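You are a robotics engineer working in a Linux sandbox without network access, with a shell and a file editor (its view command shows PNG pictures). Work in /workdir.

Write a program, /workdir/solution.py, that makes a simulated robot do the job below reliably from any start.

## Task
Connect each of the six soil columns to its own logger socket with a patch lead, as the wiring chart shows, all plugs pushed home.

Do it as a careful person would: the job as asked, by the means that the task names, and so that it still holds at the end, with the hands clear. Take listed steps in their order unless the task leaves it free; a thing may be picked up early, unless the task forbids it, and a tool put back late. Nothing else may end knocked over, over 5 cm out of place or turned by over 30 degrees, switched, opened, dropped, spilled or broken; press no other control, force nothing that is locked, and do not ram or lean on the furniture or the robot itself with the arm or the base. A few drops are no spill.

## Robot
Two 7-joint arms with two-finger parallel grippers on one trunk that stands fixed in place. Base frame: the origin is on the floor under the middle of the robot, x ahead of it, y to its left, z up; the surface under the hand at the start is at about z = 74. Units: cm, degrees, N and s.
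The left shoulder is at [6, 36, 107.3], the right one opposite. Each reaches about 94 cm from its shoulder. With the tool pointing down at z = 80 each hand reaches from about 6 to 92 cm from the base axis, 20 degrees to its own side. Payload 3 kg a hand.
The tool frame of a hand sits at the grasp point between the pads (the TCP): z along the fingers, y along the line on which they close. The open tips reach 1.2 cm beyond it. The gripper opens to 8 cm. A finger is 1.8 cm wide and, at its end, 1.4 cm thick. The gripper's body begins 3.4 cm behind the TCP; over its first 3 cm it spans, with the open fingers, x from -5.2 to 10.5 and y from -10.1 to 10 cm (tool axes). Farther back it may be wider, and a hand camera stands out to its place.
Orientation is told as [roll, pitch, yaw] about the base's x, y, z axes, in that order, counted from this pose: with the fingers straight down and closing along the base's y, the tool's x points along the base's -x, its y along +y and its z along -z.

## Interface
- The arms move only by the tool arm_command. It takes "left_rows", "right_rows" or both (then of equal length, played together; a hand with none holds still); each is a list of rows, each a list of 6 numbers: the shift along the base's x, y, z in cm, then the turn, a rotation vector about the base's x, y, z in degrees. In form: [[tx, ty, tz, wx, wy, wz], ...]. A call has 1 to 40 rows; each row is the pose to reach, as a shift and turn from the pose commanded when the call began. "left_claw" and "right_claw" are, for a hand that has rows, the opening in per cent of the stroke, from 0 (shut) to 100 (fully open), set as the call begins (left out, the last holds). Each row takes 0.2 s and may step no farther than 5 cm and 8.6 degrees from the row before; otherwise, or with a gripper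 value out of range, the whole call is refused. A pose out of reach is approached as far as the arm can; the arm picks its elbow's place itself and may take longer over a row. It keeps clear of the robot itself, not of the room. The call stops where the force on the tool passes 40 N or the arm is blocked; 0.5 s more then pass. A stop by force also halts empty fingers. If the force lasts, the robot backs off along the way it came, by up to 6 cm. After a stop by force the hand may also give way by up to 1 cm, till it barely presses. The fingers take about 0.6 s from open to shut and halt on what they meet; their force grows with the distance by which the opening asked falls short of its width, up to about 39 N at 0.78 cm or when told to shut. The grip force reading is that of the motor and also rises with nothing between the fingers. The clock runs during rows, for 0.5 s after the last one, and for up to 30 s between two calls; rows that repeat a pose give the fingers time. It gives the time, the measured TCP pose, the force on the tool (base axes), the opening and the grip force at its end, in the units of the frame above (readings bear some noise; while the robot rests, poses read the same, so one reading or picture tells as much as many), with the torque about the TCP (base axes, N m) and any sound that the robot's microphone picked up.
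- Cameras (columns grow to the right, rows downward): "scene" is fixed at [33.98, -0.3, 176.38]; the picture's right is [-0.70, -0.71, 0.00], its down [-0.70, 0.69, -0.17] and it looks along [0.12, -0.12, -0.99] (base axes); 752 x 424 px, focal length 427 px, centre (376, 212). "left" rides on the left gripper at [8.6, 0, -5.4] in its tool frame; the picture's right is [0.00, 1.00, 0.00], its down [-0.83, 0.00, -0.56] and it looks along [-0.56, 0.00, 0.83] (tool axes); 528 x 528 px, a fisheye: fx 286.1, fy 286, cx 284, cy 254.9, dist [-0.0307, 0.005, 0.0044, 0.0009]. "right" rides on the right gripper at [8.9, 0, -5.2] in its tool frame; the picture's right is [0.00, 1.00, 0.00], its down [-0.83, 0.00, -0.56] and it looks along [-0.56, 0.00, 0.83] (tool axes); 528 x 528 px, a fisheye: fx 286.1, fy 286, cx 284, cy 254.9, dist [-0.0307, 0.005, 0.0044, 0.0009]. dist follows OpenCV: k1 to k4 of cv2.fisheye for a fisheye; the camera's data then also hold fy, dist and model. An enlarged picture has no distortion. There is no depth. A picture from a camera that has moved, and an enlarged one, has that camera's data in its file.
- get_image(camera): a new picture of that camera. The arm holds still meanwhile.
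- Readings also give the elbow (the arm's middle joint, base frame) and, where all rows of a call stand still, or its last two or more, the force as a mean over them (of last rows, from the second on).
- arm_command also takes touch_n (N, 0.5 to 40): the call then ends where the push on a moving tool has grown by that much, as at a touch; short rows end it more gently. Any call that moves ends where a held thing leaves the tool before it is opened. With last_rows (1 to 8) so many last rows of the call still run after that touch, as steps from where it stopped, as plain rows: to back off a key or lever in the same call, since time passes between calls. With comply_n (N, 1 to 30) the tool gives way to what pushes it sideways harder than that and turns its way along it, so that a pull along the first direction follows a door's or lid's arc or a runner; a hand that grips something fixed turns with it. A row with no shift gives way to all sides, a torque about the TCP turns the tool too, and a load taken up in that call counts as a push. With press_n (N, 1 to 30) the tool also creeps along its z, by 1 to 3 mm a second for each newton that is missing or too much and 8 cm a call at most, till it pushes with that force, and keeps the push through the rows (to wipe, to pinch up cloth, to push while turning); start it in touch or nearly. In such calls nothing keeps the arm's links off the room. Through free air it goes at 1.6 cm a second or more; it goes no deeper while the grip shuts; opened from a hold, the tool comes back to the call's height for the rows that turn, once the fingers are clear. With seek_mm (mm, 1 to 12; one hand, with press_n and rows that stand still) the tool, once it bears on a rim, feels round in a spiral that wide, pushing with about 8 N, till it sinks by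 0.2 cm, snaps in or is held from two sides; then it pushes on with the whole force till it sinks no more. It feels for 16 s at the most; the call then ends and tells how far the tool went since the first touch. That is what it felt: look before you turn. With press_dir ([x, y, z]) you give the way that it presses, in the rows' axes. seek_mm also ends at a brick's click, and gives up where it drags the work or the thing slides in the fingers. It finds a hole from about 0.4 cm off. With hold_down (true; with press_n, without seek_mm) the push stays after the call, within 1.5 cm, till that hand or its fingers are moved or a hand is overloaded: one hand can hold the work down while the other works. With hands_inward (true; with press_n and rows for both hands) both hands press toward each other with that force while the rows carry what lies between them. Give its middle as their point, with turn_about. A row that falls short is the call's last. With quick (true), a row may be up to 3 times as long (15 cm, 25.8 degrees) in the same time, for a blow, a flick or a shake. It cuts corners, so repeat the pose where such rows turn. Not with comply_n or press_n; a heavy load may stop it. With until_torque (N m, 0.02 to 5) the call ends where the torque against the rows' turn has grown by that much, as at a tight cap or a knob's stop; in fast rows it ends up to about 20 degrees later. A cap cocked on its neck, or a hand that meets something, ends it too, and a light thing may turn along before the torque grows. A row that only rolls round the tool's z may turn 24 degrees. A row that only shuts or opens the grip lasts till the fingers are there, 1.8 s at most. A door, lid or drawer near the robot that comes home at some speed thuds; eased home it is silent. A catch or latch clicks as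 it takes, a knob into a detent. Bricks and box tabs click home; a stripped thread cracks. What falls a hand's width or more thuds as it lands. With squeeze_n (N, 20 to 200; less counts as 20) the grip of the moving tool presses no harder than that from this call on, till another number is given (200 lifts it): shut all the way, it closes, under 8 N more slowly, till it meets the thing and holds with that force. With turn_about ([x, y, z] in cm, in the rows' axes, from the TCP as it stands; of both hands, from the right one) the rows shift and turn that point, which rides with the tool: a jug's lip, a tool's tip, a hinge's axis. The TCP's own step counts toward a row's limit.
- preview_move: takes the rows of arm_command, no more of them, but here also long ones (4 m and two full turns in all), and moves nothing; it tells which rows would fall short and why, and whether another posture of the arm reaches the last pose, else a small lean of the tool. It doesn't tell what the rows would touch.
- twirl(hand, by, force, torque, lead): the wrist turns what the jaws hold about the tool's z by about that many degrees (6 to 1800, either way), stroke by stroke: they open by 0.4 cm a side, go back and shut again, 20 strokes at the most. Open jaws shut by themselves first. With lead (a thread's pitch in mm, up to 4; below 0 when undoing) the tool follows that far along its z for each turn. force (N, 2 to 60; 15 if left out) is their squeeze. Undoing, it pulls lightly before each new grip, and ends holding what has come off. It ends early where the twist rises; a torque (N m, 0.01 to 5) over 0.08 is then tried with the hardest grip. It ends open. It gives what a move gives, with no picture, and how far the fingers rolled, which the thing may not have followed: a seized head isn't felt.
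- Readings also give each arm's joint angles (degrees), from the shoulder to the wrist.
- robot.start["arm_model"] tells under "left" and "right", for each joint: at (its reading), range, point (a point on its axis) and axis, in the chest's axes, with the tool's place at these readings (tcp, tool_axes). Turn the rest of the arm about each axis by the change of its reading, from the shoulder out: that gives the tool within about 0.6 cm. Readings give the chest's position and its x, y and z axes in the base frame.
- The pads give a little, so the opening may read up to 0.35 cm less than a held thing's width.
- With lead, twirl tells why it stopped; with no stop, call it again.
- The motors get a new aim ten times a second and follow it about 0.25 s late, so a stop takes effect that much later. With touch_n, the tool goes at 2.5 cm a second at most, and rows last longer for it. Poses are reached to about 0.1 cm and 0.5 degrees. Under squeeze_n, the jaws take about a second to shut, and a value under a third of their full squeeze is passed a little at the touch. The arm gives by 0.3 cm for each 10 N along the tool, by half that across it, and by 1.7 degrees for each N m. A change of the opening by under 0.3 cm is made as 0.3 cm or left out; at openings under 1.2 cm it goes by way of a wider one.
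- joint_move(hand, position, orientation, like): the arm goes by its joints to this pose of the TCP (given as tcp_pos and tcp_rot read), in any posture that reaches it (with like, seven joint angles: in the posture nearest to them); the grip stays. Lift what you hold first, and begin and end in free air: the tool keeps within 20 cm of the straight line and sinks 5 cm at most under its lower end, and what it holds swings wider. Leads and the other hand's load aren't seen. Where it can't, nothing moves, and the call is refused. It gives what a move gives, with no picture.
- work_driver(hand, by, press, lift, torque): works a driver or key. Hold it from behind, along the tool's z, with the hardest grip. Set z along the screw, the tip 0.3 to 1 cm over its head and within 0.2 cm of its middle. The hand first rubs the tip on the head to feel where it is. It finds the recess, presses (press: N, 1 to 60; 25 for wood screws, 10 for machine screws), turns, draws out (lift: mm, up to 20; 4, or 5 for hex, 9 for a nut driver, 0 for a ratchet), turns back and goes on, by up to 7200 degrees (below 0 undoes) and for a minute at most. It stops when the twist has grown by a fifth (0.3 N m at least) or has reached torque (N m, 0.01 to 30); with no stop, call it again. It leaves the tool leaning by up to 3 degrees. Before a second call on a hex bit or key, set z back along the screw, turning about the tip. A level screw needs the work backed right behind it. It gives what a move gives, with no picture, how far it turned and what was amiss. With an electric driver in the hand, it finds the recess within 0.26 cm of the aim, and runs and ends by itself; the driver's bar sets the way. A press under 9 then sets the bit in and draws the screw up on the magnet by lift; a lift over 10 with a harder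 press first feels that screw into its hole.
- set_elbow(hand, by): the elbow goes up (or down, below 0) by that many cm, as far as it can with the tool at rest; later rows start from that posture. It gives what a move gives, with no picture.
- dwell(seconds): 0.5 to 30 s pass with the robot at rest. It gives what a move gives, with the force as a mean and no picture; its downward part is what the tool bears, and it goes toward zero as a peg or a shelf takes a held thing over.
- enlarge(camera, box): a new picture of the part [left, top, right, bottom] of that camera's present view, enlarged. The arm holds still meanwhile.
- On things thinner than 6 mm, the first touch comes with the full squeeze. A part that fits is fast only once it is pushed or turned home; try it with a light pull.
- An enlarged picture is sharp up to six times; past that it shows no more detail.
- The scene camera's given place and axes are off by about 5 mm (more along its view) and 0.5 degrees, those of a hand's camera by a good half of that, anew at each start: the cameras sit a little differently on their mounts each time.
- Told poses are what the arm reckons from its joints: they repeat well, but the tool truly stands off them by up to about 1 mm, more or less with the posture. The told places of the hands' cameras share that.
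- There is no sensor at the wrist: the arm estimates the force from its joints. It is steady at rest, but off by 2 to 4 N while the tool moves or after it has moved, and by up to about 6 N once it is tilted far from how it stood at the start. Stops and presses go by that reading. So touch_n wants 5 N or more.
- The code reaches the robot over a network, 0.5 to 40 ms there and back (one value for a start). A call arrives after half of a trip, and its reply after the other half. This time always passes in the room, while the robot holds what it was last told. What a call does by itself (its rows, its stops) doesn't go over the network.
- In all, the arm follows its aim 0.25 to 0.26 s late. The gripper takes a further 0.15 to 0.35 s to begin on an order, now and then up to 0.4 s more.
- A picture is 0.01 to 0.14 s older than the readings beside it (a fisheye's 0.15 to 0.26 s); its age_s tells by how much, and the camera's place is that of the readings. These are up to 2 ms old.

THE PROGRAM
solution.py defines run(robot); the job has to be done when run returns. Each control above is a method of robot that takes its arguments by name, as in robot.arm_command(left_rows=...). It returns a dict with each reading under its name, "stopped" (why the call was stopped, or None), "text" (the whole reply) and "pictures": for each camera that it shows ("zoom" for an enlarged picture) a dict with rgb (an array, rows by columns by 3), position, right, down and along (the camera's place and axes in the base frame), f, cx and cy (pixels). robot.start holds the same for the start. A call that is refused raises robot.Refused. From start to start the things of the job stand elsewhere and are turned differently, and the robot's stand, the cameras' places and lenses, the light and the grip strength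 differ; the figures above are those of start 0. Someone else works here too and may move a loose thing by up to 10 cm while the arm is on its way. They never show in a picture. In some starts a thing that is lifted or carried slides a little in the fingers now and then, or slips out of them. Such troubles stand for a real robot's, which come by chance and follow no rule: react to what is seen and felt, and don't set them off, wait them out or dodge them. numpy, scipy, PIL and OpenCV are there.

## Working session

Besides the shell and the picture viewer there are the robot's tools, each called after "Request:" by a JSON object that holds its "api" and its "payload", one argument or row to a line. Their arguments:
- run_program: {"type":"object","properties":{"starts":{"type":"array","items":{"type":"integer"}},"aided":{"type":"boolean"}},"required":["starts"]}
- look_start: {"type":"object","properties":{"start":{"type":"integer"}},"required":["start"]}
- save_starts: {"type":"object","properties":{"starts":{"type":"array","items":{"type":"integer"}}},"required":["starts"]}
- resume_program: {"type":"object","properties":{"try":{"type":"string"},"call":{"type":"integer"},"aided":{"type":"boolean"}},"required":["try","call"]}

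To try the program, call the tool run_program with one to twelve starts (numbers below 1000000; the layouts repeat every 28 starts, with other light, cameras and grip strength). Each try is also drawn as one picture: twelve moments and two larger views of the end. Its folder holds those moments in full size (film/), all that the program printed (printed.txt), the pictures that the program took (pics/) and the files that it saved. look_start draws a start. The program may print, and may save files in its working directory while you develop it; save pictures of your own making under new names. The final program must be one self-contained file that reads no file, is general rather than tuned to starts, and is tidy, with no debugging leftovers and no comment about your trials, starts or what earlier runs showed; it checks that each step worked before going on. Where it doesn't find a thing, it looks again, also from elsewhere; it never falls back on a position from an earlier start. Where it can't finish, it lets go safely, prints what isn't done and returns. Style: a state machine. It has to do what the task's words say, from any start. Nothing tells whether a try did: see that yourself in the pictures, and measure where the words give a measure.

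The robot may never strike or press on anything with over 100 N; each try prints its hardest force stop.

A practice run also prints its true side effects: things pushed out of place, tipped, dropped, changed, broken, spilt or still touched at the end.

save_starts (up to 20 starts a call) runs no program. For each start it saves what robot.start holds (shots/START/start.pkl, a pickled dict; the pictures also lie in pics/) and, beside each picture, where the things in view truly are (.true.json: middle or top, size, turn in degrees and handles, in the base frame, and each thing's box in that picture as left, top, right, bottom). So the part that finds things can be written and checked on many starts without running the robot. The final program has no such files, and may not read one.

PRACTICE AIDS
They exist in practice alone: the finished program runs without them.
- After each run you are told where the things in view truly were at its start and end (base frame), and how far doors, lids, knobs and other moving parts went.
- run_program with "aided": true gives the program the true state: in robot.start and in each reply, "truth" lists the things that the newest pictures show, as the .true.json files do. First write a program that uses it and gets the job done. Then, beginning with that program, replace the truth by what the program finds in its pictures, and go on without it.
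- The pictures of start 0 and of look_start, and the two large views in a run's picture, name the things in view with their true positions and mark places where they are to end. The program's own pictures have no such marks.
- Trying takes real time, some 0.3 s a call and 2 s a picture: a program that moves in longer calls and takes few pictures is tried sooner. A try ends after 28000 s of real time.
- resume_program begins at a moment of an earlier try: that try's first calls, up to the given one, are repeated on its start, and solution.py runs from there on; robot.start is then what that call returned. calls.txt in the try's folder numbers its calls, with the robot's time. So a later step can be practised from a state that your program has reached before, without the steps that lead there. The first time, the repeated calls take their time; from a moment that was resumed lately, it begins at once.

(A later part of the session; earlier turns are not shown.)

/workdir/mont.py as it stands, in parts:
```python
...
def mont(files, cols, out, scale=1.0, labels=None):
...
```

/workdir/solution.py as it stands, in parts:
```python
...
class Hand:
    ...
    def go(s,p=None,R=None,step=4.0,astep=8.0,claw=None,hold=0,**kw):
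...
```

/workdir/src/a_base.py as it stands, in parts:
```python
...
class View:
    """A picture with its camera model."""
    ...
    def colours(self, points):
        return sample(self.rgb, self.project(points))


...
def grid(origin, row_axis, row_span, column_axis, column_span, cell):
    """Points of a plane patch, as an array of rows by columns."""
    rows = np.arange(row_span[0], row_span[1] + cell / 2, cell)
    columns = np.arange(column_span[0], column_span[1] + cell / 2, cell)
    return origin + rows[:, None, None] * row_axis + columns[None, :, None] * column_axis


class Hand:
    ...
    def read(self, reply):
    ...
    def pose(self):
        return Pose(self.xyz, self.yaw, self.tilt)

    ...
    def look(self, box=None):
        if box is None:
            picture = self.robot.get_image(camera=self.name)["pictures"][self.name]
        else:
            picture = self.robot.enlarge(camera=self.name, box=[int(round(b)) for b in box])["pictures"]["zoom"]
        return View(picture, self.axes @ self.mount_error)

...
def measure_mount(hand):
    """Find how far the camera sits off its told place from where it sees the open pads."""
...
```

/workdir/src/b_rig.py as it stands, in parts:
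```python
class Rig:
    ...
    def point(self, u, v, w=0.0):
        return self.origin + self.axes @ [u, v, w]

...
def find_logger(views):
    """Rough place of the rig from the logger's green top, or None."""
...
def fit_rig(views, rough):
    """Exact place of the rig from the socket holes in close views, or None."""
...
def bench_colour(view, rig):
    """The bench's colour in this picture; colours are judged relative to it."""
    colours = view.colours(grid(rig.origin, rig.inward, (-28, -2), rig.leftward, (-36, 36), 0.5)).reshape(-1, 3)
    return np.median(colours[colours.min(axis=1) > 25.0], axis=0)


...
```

```bash
cd /workdir && cat src/b_rig.py src/c_map.py && cat t7.py && cat mont.py
```

```text
class Rig:
    """Where the logger and the columns stand."""

    def __init__(self, origin, yaw):
        self.origin, self.yaw = np.array(origin, float), yaw
        self.axes = np.column_stack([heading(yaw), heading(yaw + 90.0), UP])
        self.inward, self.leftward = self.axes[:, 0], self.axes[:, 1]

    def point(self, u, v, w=0.0):
        return self.origin + self.axes @ [u, v, w]

    def local(self, points):
        return (points - self.origin) @ self.axes

    def socket(self, index):
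        return self.point(0.0, SOCKET_V[index], SOCKET_W)

    def pose(self, u, v, w, yaw=0.0, tilt=0.0):
        return Pose(self.point(u, v, w), self.yaw + yaw, tilt)


def hand_hull():
    """Points on the outside of the hand (tool frame), fingers left out."""
    def block(xs, ys, zs):
        return np.stack(np.meshgrid(xs, ys, zs), axis=-1).reshape(-1, 3)

    across = np.linspace(-10.2, 10.2, 18)
    turns = np.radians(np.arange(0, 360, 20))
    return np.vstack([block([-2.0, 0.0, 2.0], across, [-3.4]),
                      block([-2.7, 2.7], across, [-6.0]),
                      block([-3.2, 3.2], across, [-9.5]),
                      block([-5.2, -4.0], np.linspace(-2.2, 2.2, 5), [-4.55, -8.8]),
                      block([7.0, 8.8, 10.5], [-1.8, 0.0, 1.8], [-4.5, -8.0]),
                      np.column_stack([6.0 * np.cos(turns), 6.0 * np.sin(turns), np.full(len(turns), -11.0)])])


HAND_HULL = hand_hull()


def hand_clearance(rig, pose, plugged, gap=3.0):
    """Least distance between the hand at this pose and the rig with its plugged-in plugs."""
    reach = gap / 2 + FINGER_THICKNESS
    fingers = [(x, y, FINGER_REACH) for x in (-FINGER_HALF_WIDTH, FINGER_HALF_WIDTH) for y in (-reach, 0.0, reach)]
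    u, v, w = rig.local(pose.xyz + np.vstack([HAND_HULL, fingers]) @ tool_axes(pose.yaw, pose.tilt).T).T

    def to_block(front, middle, half_width, top):
        gaps = np.array([front - u, np.abs(v - middle) - half_width, w - top])
        return np.where(gaps.max(axis=0) > 0, np.linalg.norm(np.maximum(gaps, 0), axis=0), gaps.max(axis=0))

    distances = [to_block(0.0, 0.0, LOGGER_HALF_WIDTH, LOGGER_HEIGHT), to_block(0.0, 0.0, 39.0, 0.4)]
    for middle in SOCKET_V[COLUMN_SOCKETS]:
        distances.append(to_block(0.0, middle, 1.7, SOCKET_W + 1.7))
        distances.append(np.maximum(np.hypot(u - COLUMN_U, v - middle) - COLUMN_RADIUS, w - COLUMN_HEIGHT))
    distances += [to_block(-4.5, SOCKET_V[index], 0.8, SOCKET_W + 0.6) for index in plugged]
    return float(np.min(distances))


def find_logger(views):
    """Rough place of the rig from the logger's green top, or None."""
    cell = 0.3
    points = grid(np.array([0.0, 0.0, BENCH_Z + LOGGER_HEIGHT]), heading(0), (30, 105), heading(90), (-60, 60), cell)
    green = np.zeros(points.shape[:2], np.float32)
    for view in views:
        hue, saturation, value = cv2.split(cv2.cvtColor(view.colours(points) / 255.0, cv2.COLOR_RGB2HSV))
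        green += (hue > 135) & (hue < 195) & (saturation > 0.3) & (value > 0.12)
    offsets = grid(np.zeros(3), heading(0), (-18, 18), heading(90), (-18, 18), cell)
    best_area, best = 60.0, None
    for yaw in np.arange(-30.0, 30.1, 1.5):
        u, v = offsets @ heading(yaw), np.abs(offsets @ heading(yaw + 90.0))
        top = (u > 0) & (u < LOGGER_DEPTH) & (v < LOGGER_HALF_WIDTH)
        rim = (u > -1.5) & (u < LOGGER_DEPTH + 1.5) & (v < LOGGER_HALF_WIDTH + 1.5)
        area = cv2.filter2D(green, -1, (2.0 * top - rim).astype(np.float32)) * cell ** 2
        index = np.unravel_index(np.argmax(area), area.shape)
        if area[index] > best_area:
            best_area, best = area[index], Rig([*points[index][:2], BENCH_Z], yaw)
    return best


def find_hole(view, rig, place, reach, ring=(0.36, 0.52)):
    """Pixel of a round dark hole in a plain face within reach of the given place, or None."""
    cell = 0.025
    span = (-reach - 0.6, reach + 0.6)
    points = grid(place, UP, span, rig.leftward, span, cell)
    grey = view.colours(points).mean(axis=2)
    if grey.min() <= 0.0:
        return None
    wide = cv2.GaussianBlur(grey, (0, 0), 0.36 / cell)
    dip = (1.0 - cv2.GaussianBlur(grey, (0, 0), 0.12 / cell) / wide) * (np.linalg.norm(points - place, axis=2) < reach)
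    index = np.unravel_index(np.argmax(dip), dip.shape)
    radius = np.linalg.norm(points - points[index], axis=2)
    rim = cv2.GaussianBlur(grey, (0, 0), 0.04 / cell)[(radius > ring[0]) & (radius < ring[1])]
    if dip[index] < 0.12 or rim.std() > 0.09 * rim.mean():
        return None
    weights = np.maximum(0.88 * rim.mean() - grey, 0.0) * (radius < ring[0])
    return view.project(np.tensordot(weights, points, 2) / weights.sum())


def fit_rig(views, rough):
    """Exact place of the rig from the socket holes in close views, or None."""
    dips = []
    for view in views:
        grey = view.rgb.mean(axis=2) + 1.0
        dips.append(np.clip(1.0 - cv2.GaussianBlur(grey, (0, 0), 1.5) / cv2.GaussianBlur(grey, (0, 0), 5.0), 0.0, 0.15))
    span = np.arange(-2.0, 2.01, 0.1)
    shifts = np.stack(np.meshgrid(span, span, [-0.3, 0.0, 0.3]), axis=-1).reshape(-1, 1, 3)
    best_score, rig = -1.0, rough
    for yaw in rough.yaw + np.arange(-4.5, 4.51, 0.25):
        holes = np.array([Rig(rough.origin, yaw).socket(index) for index in range(12)])
        scores = sum(sample(dip, view.project(holes + shifts)).sum(axis=1) for view, dip in zip(views, dips))
        if scores.max() > best_score:
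            best_score, rig = scores.max(), Rig(rough.origin + shifts[np.argmax(scores), 0], yaw)
    for reach in (0.7, 0.4):
        found = [(view, index, find_hole(view, rig, rig.socket(index), reach)) for view in views for index in range(12)
                 if np.linalg.norm(rig.socket(index) - view.position) < 33.0]
        found = [item for item in found if item[2] is not None]
        if len(found) < 10:
            return None

        def misfit(params):
            return np.concatenate([view.project(Rig(params[:3], params[3]).socket(index)) - pixel
                                   for view, index, pixel in found])

        params = least_squares(misfit, np.r_[rig.origin, rig.yaw], loss="soft_l1").x
        rig = Rig(params[:3], params[3])
    return rig if np.percentile(np.abs(misfit(params)), 80) < 2.0 else None


def bench_colour(view, rig):
    """The bench's colour in this picture; colours are judged relative to it."""
    colours = view.colours(grid(rig.origin, rig.inward, (-28, -2), rig.leftward, (-36, 36), 0.5)).reshape(-1, 3)
    return np.median(colours[colours.min(axis=1) > 25.0], axis=0)


def read_swatches(view, rig):
    """Colours of the chart's six swatches, socket 1 first, and how clearly the faintest one showed."""
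    cell = 0.1
    slope = np.sin(np.radians(CHART_LEAN)) * rig.inward + np.cos(np.radians(CHART_LEAN)) * UP
    image = view.colours(grid(rig.point(SWATCH_U, 0.0, SWATCH_W), slope, (-10, 10), -rig.leftward, (-36, 36), cell))
    logs = cv2.GaussianBlur(np.log(image + 10.0), (0, 0), 1.0)
    rises = [np.linalg.norm(np.gradient(logs, axis=axis), axis=2) for axis in (0, 1)]
    flat = cv2.blur(np.hypot(*rises), (15, 21))
    level = cv2.blur(cv2.dilate(rises[0], np.ones((7, 1))), (17, 1))
    upright = cv2.blur(cv2.dilate(rises[1], np.ones((1, 5))), (1, 23))
    frame = np.minimum.reduce([np.roll(level, 19, 0), np.roll(level, -19, 0),
                               np.roll(upright, 13, 1), np.roll(upright, -13, 1)])
    boxed = np.clip(frame - 1.5 * flat, 0.0, None)
    near = np.minimum(cv2.dilate(boxed, np.ones((9, 9))), 0.04)
    best_score, best = -1.0, None
    for pitch in np.arange(0.8, 1.21, 0.01) * SWATCH_PITCH / cell:
        for rise in np.arange(-10.0, 10.1, 1.0):
            steps = np.round(np.outer(np.arange(6) - 2.5, [rise, pitch])).astype(int)
            score = sum(np.roll(near, tuple(-step), (0, 1)) for step in steps)
            if score.max() > best_score:
                best_score, best = score.max(), np.array(np.unravel_index(np.argmax(score), score.shape)) + steps
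    colours, clearness = [], []
    for row, column in np.clip(best, 14, np.array(boxed.shape) - 15):
        window = boxed[row - 7:row + 8, column - 7:column + 8]
        down, right = np.unravel_index(np.argmax(window), window.shape)
        colours.append(np.median(image[row + down - 14:row + down + 1, column + right - 13:column + right], axis=(0, 1)))
        clearness.append(window.max())
    return np.array(colours) / bench_colour(view, rig), min(clearness)


def soil_colour(view, rig, index):
    top = grid(rig.point(COLUMN_U, SOCKET_V[index], SOIL_HEIGHT), rig.inward, (-1.2, 1.2), rig.leftward, (-1.2, 1.2), 0.2)
    return np.median(view.colours(top), axis=(0, 1)) / bench_colour(view, rig)


def match_soils(soils, swatches):
    """Logger socket for each column's socket, and the margin over the next best pairing."""
    def features(colours):
        logs = np.log(np.asarray(colours) + 0.03)
        logs -= logs.mean(axis=0)
        return logs - 0.6 * logs.mean(axis=1, keepdims=True)

    cost = np.sum((features(soils)[:, None] - features(swatches)[None]) ** 2, axis=2)
    order = linear_sum_assignment(cost)[1]
    margin = min(cost[a, order[b]] + cost[b, order[a]] - cost[a, order[a]] - cost[b, order[b]]
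                 for a in range(6) for b in range(a))
    return dict(zip(COLUMN_SOCKETS, map(int, order))), margin


def lead_masks(relative):
    """For each lead, the pixels of its colour in an image given relative to the bench's colour."""
    hue, saturation, value = cv2.split(cv2.cvtColor(relative.astype(np.float32), cv2.COLOR_RGB2HSV))
    gaps = np.abs(wrap(hue[..., None] - np.array(list(LEAD_HUES.values()))))
    coloured = (saturation > 0.25) & (saturation * value > 0.1) & (gaps.min(axis=-1) < 25.0)
    return {colour: coloured & (gaps.argmin(axis=-1) == k) for k, colour in enumerate(LEAD_HUES)}


class BenchMap:
    """A picture laid flat on the bench in front of the rig, sorted into leads and bare bench."""

    def __init__(self, view, rig, white, u_span, v_span, cell):
        self.view, self.rig, self.cell = view, rig, cell
        self.corner = np.array([u_span[0], v_span[0]])
        self.points = grid(rig.point(0, 0, BODY_HALF_WIDTH), rig.inward, u_span, rig.leftward, v_span, cell)
        relative = cv2.GaussianBlur(view.colours(self.points), (0, 0), 0.04 / cell) / white
        value = relative.max(axis=2)
        self.seen = (value > 0.02) & (rig.local(self.points)[..., 0] < 0.3)
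        small = cv2.resize(value, None, fx=cell / 0.4, fy=cell / 0.4, interpolation=cv2.INTER_AREA)
        level = cv2.resize(ndimage.median_filter(small, 13), value.shape[::-1])
        self.leads = {colour: mask & self.seen for colour, mask in lead_masks(relative).items()}
        self.coloured = np.any(list(self.leads.values()), axis=0)
        self.dark = self.seen & (value < 0.4 * level) & (value - relative.min(axis=2) < 0.12)
        self.coloured &= ~self.dark

    def cell_of(self, points):
        """Map positions (column, row) at which the camera shows these points."""
        camera = self.view.position
        share = (self.points[0, 0, 2] - camera[2]) / (points[..., 2:] - camera[2])
        return ((self.rig.local(camera + share * (points - camera))[..., :2] - self.corner) / self.cell)[..., ::-1]

    def stamp(self, image, points, value, origin=0.0):
        """Fill the outline of a convex thing as it shows in the map."""
        corners = np.round((self.cell_of(points) - origin) * 16).astype(np.int32)
        cv2.fillConvexPoly(image, cv2.convexHull(corners), value, shift=4)

    def plugs(self, colour):
        """The plugs of this colour that lie in the map, best match first."""
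        own = self.leads[colour] & ~self.dark
        depth = ndimage.distance_transform_edt(cv2.morphologyEx(own.astype(np.uint8), cv2.MORPH_CLOSE, np.ones((3, 3))))
        found = []
        for _ in range(8):
            index = np.unravel_index(np.argmax(depth), depth.shape)
            if depth[index] * self.cell < 0.36:
                break
            depth[np.linalg.norm(self.points - self.points[index], axis=2) < 1.6] = 0.0
            found.append(self.match_plug(colour, own, index))
        best = []
        for plug in sorted(found, key=lambda plug: -plug.score):
            if plug.score > 0.55 and all(np.linalg.norm(plug.xyz - other.xyz) > 1.1 for other in best):
                best.append(plug)
        return best

    def match_plug(self, colour, own, index):
        half, slack = int(2.9 / self.cell), int(1.3 / self.cell)
        size = half + slack
        hidden = self.coloured & ~own
        layers = [np.where(own, 1.0, np.where(hidden, 0.2, -1.0)),
                  np.where(self.dark, 1.0, np.where(hidden, 0.2, -0.5)),
                  own * 1.0]
        layers = [np.pad(layer, size)[index[0]:index[0] + 2 * size + 1, index[1]:index[1] + 2 * size + 1]
                  .astype(np.float32) for layer in layers]
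        middle, origin = self.points[index], np.array(index[::-1]) - half

        def trial(yaw):
            body, boot, halo = np.zeros((3, 2 * half + 1, 2 * half + 1), np.float32)
            self.stamp(halo, box_corners(middle, yaw, (-1.55, 1.7), 0.95, 0.6), 1.0, origin)
            self.stamp(boot, box_corners(middle, yaw, (-2.2, -1.35), 0.22, 0.22), 1.0, origin)
            self.stamp(body, box_corners(middle, yaw, (-1.25, 1.25), 0.53, 0.53), 1.0, origin)
            boot, halo = boot * (1 - body), halo * (1 - body) * (1 - boot)
            scores = sum(weight * cv2.matchTemplate(layer, kernel, cv2.TM_CCORR) / max(kernel.sum(), 1.0)
                         for weight, layer, kernel in zip((0.75, 0.25, -0.5), layers, (body, boot, halo)))
            row, column = np.unravel_index(np.argmax(scores), scores.shape)
            shift = ((row - slack) * self.rig.inward + (column - slack) * self.rig.leftward) * self.cell
            return Plug(colour, middle + shift, wrap(yaw), float(scores[row, column]))

        rough = max(map(trial, np.arange(0.0, 360.0, 10.0)), key=lambda plug: plug.score)
        return max(map(trial, rough.yaw + np.arange(-8.0, 8.1, 1.0)), key=lambda plug: plug.score)


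def box_corners(middle, yaw, along, half_width, half_height):
    return np.array([middle + a * heading(yaw) + b * heading(yaw + 90.0) + c * UP
                     for a in along for b in (-half_width, half_width) for c in (-half_height, half_height)])
import pickle, json, time, sys
exec(''.join(open(f'src/{n}.py').read() for n in ('a_base','b_rig','c_map')))
from mont import mont
ims=[]
for i in range(30):
    s=pickle.load(open(f'shots/{i}/start.pkl','rb')); t0=time.time()
    views=[View(s['pictures'][n]) for n in ('left','right')]
    rig=find_logger(views); rig=Rig(rig.origin+[0.25,0,0],0)
    sw=[read_swatches(v,rig) for v in views]
    soils=[soil_colour(views[k>8],rig,k) for k in COLUMN_SOCKETS]
    b=max(sw,key=lambda a:a[1]); m=match_soils(soils,b[0])
    T={}
    for c in ('scene','left','right'):
        for t in json.load(open(f'shots/{i}/pics/000_{c}.true.json'))['things']:
            if 'plug' in t['name']: T[tuple(t['centre'])]=t['name'].split()[0]
    out=[]
    for v,cols in zip(views,(('red','green','purple'),('yellow','blue','orange'))):
        M=BenchMap(v,rig,bench_colour(v,rig),(-31,0),(-40,40),0.1)
        for c in cols:
            for p in M.plugs(c):
                e=min([np.linalg.norm(p.xyz+0.2*heading(p.yaw)-k) for k,n in T.items() if n==c] or [0])
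                out.append(f'{c[0]}{p.score:.2f}'+(f'!{e:.1f}' if e>1 else '')+(f'@{p.yaw:.0f}' if abs(abs(p.yaw)-90)>45 or (p.yaw>0)==(c in('red','green','purple')) else ''))
    print(i,[round(float(a[1]),3) for a in sw],list(m[0].values()),round(m[1],2),' '.join(out),round(time.time()-t0,1))
import sys, cv2, numpy as np
def mont(files, cols, out, scale=1.0, labels=None):
    ims=[cv2.imread(f) if isinstance(f,str) else f for f in files]
    h=max(i.shape[0] for i in ims); w=max(i.shape[1] for i in ims)
    rows=(len(ims)+cols-1)//cols
    M=np.zeros((rows*h,cols*w,3),np.uint8)
    for k,i in enumerate(ims):
        r,c=divmod(k,cols); M[r*h:r*h+i.shape[0],c*w:c*w+i.shape[1]]=i
        if labels: cv2.putText(M,str(labels[k]),(c*w+5,r*h+20),0,0.7,(0,255,255),2)
    if scale!=1: M=cv2.resize(M,None,fx=scale,fy=scale,interpolation=cv2.INTER_AREA if scale<1 else cv2.INTER_CUBIC)
    cv2.imwrite(out,M)
if __name__=='__main__':
    mont(sys.argv[4:],int(sys.argv[2]),sys.argv[1],float(sys.argv[3]),[f.split('/')[-1][:-4] for f in sys.argv[4:]])
```

```bash
cd /workdir && ls runs runs/*/ | head -80; ls shots/0 shots/0/pics; cat solution.py | head -80
```

```text
runs:
002_start1
004_start0
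005_start0
006_start0
007_start0

runs/002_start1/:
pics

runs/004_start0/:
S.pkl
calls.txt
film
film.png
pics
printed.txt
solution.py

runs/005_start0/:
S.pkl
calls.txt
film
film.png
log.txt
pics
printed.txt
solution.py

runs/006_start0/:
S.pkl
calls.txt
film
film.png
log.txt
pics
printed.txt
solution.py

runs/007_start0/:
S.pkl
calls.txt
film
film.png
log.txt
pics
printed.txt
solution.py
shots/0:
pics
start.pkl

shots/0/pics:
000_left.json
000_left.png
000_left.true.json
000_right.json
000_right.png
000_right.true.json
000_scene.json
000_scene.png
000_scene.true.json
import numpy as np, cv2, pickle
from scipy.spatial.transform import Rotation as Rot
R0=np.diag([-1.,1.,-1.])
def rpy(r,p,y): return Rot.from_euler('xyz',[r,p,y],degrees=True).as_matrix()@R0
class Cam:
    def __init__(s,p):
        s.pos=np.array(p['position'],float); M=np.array([p['right'],p['down'],p['along']],float).T
        u,_,vt=np.linalg.svd(M); s.R=u@vt
        s.f=p['f']; s.fy=p.get('fy',p['f']); s.cx=p['cx']; s.cy=p['cy']; s.k=np.array(p['dist']) if p.get('model')=='fisheye' else None
        s.rgb=p.get('rgb')
    def proj(s,P):
        Q=(np.asarray(P,float)-s.pos)@s.R
        if s.k is None: return np.stack([s.cx+s.f*Q[...,0]/Q[...,2],s.cy+s.fy*Q[...,1]/Q[...,2]],-1)
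        r=np.hypot(Q[...,0],Q[...,1])+1e-12; t=np.arctan2(r,Q[...,2]); t2=t*t
        d=t*(1+t2*(s.k[0]+t2*(s.k[1]+t2*(s.k[2]+t2*s.k[3]))))
        return np.stack([s.cx+s.f*d*Q[...,0]/r,s.cy+s.fy*d*Q[...,1]/r],-1)
    def ray(s,uv):
        uv=np.asarray(uv,float); x=(uv[...,0]-s.cx)/s.f; y=(uv[...,1]-s.cy)/s.fy
        if s.k is None: v=np.stack([x,y,np.ones_like(x)],-1)
        else:
            d=np.hypot(x,y)+1e-12; t=d.copy()
            for _ in range(8):
                t2=t*t; t=d/(1+t2*(s.k[0]+t2*(s.k[1]+t2*(s.k[2]+t2*s.k[3]))))
            v=np.stack([np.sin(t)*x/d,np.sin(t)*y/d,np.cos(t)],-1)
        v=v/np.linalg.norm(v,axis=-1,keepdims=True)
        return v@s.R.T
    def hit(s,uv,z):
        d=s.ray(uv); return s.pos+d*((z-s.pos[2])/d[...,2])[...,None]
def warp(c,o,ex,ey,w,h,res):
    a,b=np.meshgrid(np.arange(int(w/res))*res,np.arange(int(h/res))*res)
    P=np.array(o)+a[...,None]*np.array(ex)+b[...,None]*np.array(ey)
    uv=c.proj(P).astype(np.float32)
    return cv2.remap(c.rgb,uv[...,0],uv[...,1],cv2.INTER_LINEAR)
LOG=open('log.txt','w')
def log(*a): print(*a,file=LOG,flush=True)
class Hand:
    def __init__(s,robot,name):
        s.r=robot; s.n=name; s.read(robot.start); s.p=s.mp.copy(); s.R=s.mR.copy()
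    def read(s,o):
        s.o=o; s.mp=np.array(o[s.n+'_tcp_pos']); s.mR=rpy(*o[s.n+'_tcp_rot'])
    def go(s,p=None,R=None,step=4.0,astep=8.0,claw=None,hold=0,**kw):
        R=s.R if R is None else R
        p=s.p if p is None else p
        d=np.array(p,float)-s.p; w=Rot.from_matrix(R@s.R.T).as_rotvec(degrees=True)
        n=max(1,int(np.ceil(max(np.linalg.norm(d)/step,np.linalg.norm(w)/astep))))
        rows=[list(np.r_[d,w]*(i+1)/n) for i in range(n)]; rows+=[rows[-1]]*hold
        a={s.n+'_rows':rows}
        if claw is not None: a[s.n+'_claw']=claw
        o=s.r.arm_command(**a,**kw); s.read(o)
        if o['stopped'] or 'press_n' in kw: s.p=s.mp.copy(); s.R=s.mR.copy()
        else: s.p=np.array(p,float); s.R=R
        extra=[l for l in o['text'].split('\n') if not l.startswith(('left_','right_','chest','t:','left j','right j','stops so'))]
        log('go',s.n,np.round(p,2),kw,'t',o['t'],'->',s.mp,o[s.n+'_tcp_rot'],'F',o[s.n+'_ft_force'],'gap',o[s.n+'_finger_gap'],o[s.n+'_finger_force'],(o["stopped"] or "")[:70],[e for e in extra if not e.startswith("stopped")])
        return o
S={}
def pic(tag,h,box=None):
    o=h.r.get_image(camera=h.n) if box is None else h.r.enlarge(camera=h.n,box=box)
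    S[tag]=dict(list(o['pictures'].values())[0],tcp=h.mp,rot=h.mR,gap=h.o[h.n+'_finger_gap'],hand=h.n,keys=list(o))
    pickle.dump(S,open('S.pkl','wb'))
def run(robot):
    L=Hand(robot,'left'); R=Hand(robot,'right')
    L.go([50,8,100],rpy(0,0,0),claw=0); R.go([50,-14,108],rpy(0,0,0)); R.go([50,-14,106],rpy(0,-45,90)); pic('h1',R)
    L.go(R=rpy(0,0,-90));pic('h2',R); L.go(R=rpy(0,0,0)); R.go([50,-40,105],rpy(0,0,0))
    for tilt in (20,25,30):
        L.go([54,25,82],rpy(0,-tilt,0)); L.go([54,25,78]); L.go([54,25,74],step=0.3,touch_n=6); L.go([54,25,82])
    for tilt,y,z in ((0,14.5,83),(0,18.7,83),(0,30,83),(0,-12,77),(15,14.5,83),(15,-12,77),(15,30,83)):
        L.go([58,y,90],rpy(0,-tilt,0)); L.go([60,y,z]); L.go([69,y,z],step=0.4,touch_n=6); L.go([58,y,z+1]); L.go([56,y,90])
    L.go([60.1,-6.3,84],rpy(0,-10,0)); pic('q0',L); L.go([60.1,-6.3,77.2]);  L.go([60.1,-6.3,75.8],step=0.2,touch_n=6); pic('q1',L)
    L.go(L.p+[0,0,-0.12],hold=2)
    L.go(L.p+[-2,0,0],step=0.5); pic('q2',L)
    L.go(L.p+[-2,0,0],rpy(0,-10,30),step=0.5,astep=4); pic('q3',L)
    L.go(L.p+[0,0,8]); pic('q4',L)
    L.go([64.3,-6.1,84],rpy(0,-15,0)); L.go([64.3,-6.1,77.2]);  L.go([64.3,-6.1,75.8],step=0.2,touch_n=6); pic('q5',L)
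    L.go(L.p+[-5,0,0],step=0.4,press_n=5); pic('q6',L)
    L.go(L.p+[-3,0,10]); pic('q7',L)
```

View /workdir/start0/pics/000_scene.png

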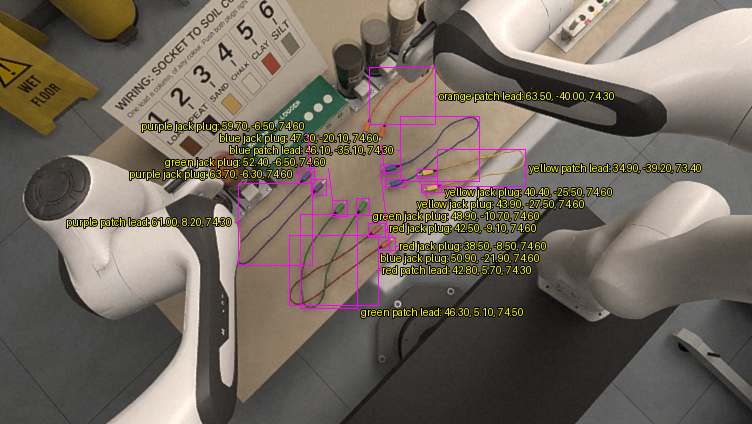

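View /workdir/start0/pics/000_left.png

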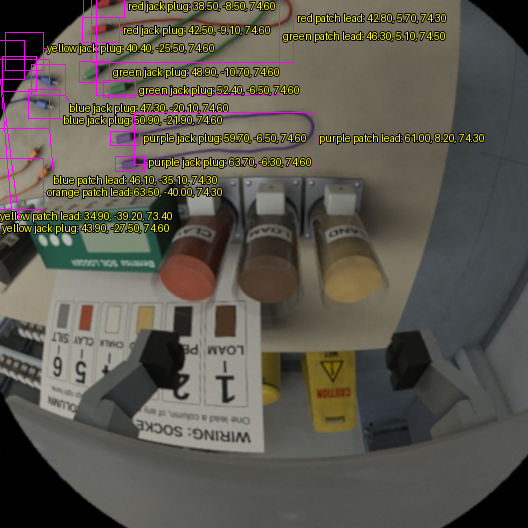

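```bash
cd /workdir && cat > t8.py <<'E'
import pickle, json, time, sys
exec(''.join(open(f'src/{n}.py').read() for n in ('a_base','b_rig','c_map')))
from mont import mont
ims=[]
idx=[int(a) for a in sys.argv[1:]]
for i in idx:
    s=pickle.load(open(f'shots/{i}/start.pkl','rb'))
    views=[View(s['pictures'][n]) for n in ('left','right')]
    rig=find_logger(views); rig=Rig(rig.origin+[0.25,0,0],0)
    P=grid(rig.point(0,0,0.4),-rig.inward,(-4,34),-rig.leftward,(-46,46),0.12)
    a=views[0].colours(P); b=views[1].colours(P)
    w=a.shape[1]//2
    im=np.hstack([a[:,:w]/bench_colour(views[0],rig),b[:,w:]/bench_colour(views[1],rig)])*150
    ims.append(np.clip(im,0,255).astype(np.uint8)[...,::-1].copy())
mont(ims,2,'v/maps.png',1.0,idx)
E
python3 t8.py 0 1 2 3 4 5 6 7
```

```text
(no output)
```

View /workdir/v/maps.png

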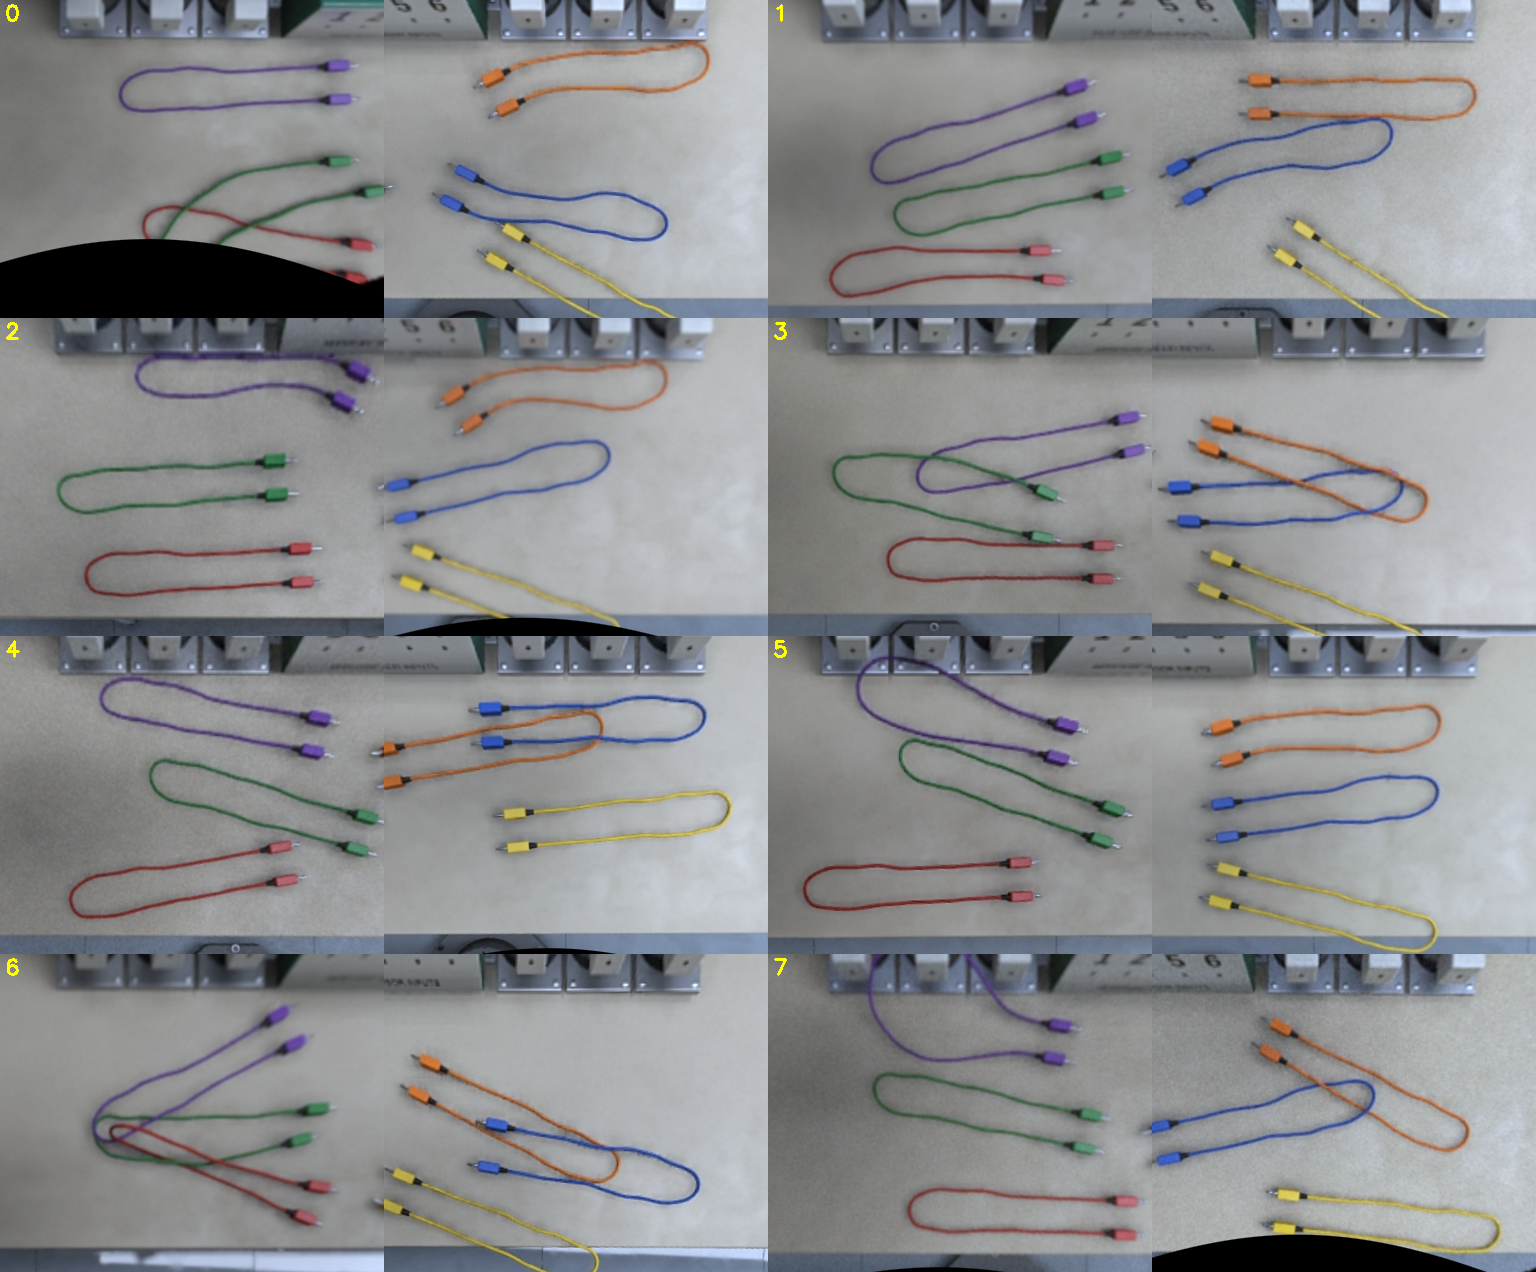

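```bash
cd /workdir && df -h . | tail -1; ls runs/006_start0/pics | head -20; cat runs/006_start0/calls.txt | cut -c1-150 | head -12; cat runs/006_start0/pics/$(ls runs/006_start0/pics | grep json | sed -n 5p)
cat > dev.py <<'E'


# ---- development harness ----
import pickle as _pickle, inspect as _inspect, time as _time
_LOG = open('log.txt', 'w')
_PICS = []
def log(*a):
    print(*a, file=_LOG, flush=True)
_print = print
def _stack(skip=('command', 'move', 'go', 'look', 'look_closely', '_command', '_look', '<module>', '<listcomp>', '_stack')):
    names = []
    f = _inspect.currentframe()
    while f is not None and f.f_code.co_name != 'run':
        if f.f_code.co_name not in skip: names.append(f.f_code.co_name)
        f = f.f_back
    return '<'.join(names[:3])
_old_command, _old_look = Hand.command, Hand.look
_N = [0]
def _command(self, rows, gap=None, **options):
    shown = dict(options)
    o = _old_command(self, rows, gap, **options)
    _N[0] += 1
    extra = [l[:160] for l in o['text'].split('\n') if l and not l.startswith(('left_', 'right_', 'chest', 't:', 'left j', 'right j', 'stops so', 'stopped'))]
    log(f"#{_N[0]} t{o['t']:.0f} {self.name[0]} {_stack()} n{len(rows)}", shown or '', '' if gap is None else f'gap>{gap:.1f}', '->', np.round(self.xyz, 2), f'y{self.yaw:.1f} t{self.tilt:.1f} F', self.force, 'gap', self.gap, (o['stopped'] or '')[:90], extra or '')
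    return o
def _look(self, box=None):
    v = _old_look(self, box)
    _N[0] += 1
    d = {k: x for k, x in vars(v).items() if k != 'rgb'}
    ok, png = cv2.imencode('.png', v.rgb.astype(np.uint8))
    item = dict(view=d, png=png, tag=_stack(), n=_N[0], hand=self.name, xyz=self.xyz, axes=self.axes, yaw=self.yaw, tilt=self.tilt, gap=self.gap, mount=self.mount_error.copy(), note=dict(NOTE))
    with open('P.pkl', 'ab') as f: _pickle.dump(item, f)
    log(f"#{_N[0]} pic {self.name[0]} {_stack()}")
    return v
NOTE = {}
Hand.command, Hand.look = _command, _look
E
cat > build.py <<'E'
import sys, glob
parts=sorted(glob.glob('src/*.py'))
s=''.join(open(p).read() for p in parts)
for extra in sys.argv[1:]: s+='\n'+open(extra).read()
compile(s,'solution.py','exec')
open('solution.py','w').write(s); print(len(s.split('\n')),'lines')
E
cat > off.py <<'E'
import pickle, json, time, sys, glob
exec(''.join(open(p).read() for p in sorted(glob.glob('/workdir/src/*.py'))))
from mont import mont
def load(run):
    d=glob.glob(f'/workdir/runs/{run:03d}_*')[0] if isinstance(run,int) else run
    out=[]
    with open(d+'/P.pkl','rb') as f:
        while True:
            try: it=pickle.load(f)
            except EOFError: break
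            out.append(it)
    return out
def view_of(it):
    v=View.__new__(View); vars(v).update(it['view']); v.rgb=cv2.imdecode(it['png'],1).astype(np.float32); return v
def bgr(a): return np.clip(a,0,255).astype(np.uint8)[...,::-1].copy()
E
cat > e1.py <<'E'
def run(robot):
    hands = [Hand(robot, n) for n in ('left', 'right')]
    for h in hands:
        h.mount_error, share = measure_mount(h)
        log('mount', h.name, h.mount_error, share)
    rig = find_logger([h.look() for h in hands])
    log('rough', rig.origin, rig.yaw)
    NOTE['rig'] = (rig.origin, rig.yaw)
    for h in hands:
        h.go(Pose(np.array([40, 50 * h.side, 108.0]), 0, 0))
    for h in hands:
        s = h.side
        h.go(rig.pose(-4, 12 * s, 31, 0, 15))
        h.look()
        views = []
        for v in (6, 24):
            h.go(rig.pose(-11, v * s, 10, 0, 15))
            views.append(h.look())
        r = fit_rig(views, rig)
        log('fit', h.name, r and (r.origin, r.yaw))
        print('fit', h.name, r and (r.origin.round(2), round(r.yaw, 2)), h.mount_error.round(2))
        for v in (24, 0):
            h.go(rig.pose(-14, v * s, 26, 0, -15))
            h.look()
        h.go(Pose(np.array([40, 50 * h.side, 108.0]), 0, 0))
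E
python3 build.py dev.py e1.py
```

```text
/dev/vda        252G  1.6G   80G   2% /
000_left.json
000_left.png
000_right.json
000_right.png
000_scene.json
000_scene.png
029_left.json
029_left.png
031_left.json
031_left.png
034_left.json
034_left.png
038_left.json
038_left.png
039_zoom.json
039_zoom.png
042_left.json
042_left.png
043_zoom.json
043_zoom.png
1 1.1 s arm_command
2 2.6 s arm_command
3 3.7 s arm_command
4 6.8 s arm_command
5 7.8 s arm_command
6 9.1 s arm_command
7 11.1 s arm_command
8 12.2 s arm_command
9 15.8 s arm_command
10 16.8 s arm_command
11 17.9 s arm_command
12 19.8 s arm_command
{"position": [51.92, 3.44, 80.89], "right": [0.999, 0.0449, -0.0075], "down": [0.0348, -0.6467, 0.762], "along": [0.0293, -0.7615, -0.6476], "f": 286.1, "cx": 284.0, "cy": 254.9, "fy": 286.0, "dist": [-0.0307, 0.005, 0.0044, 0.0009], "model": "fisheye", "age_s": 0.2}587 lines
```

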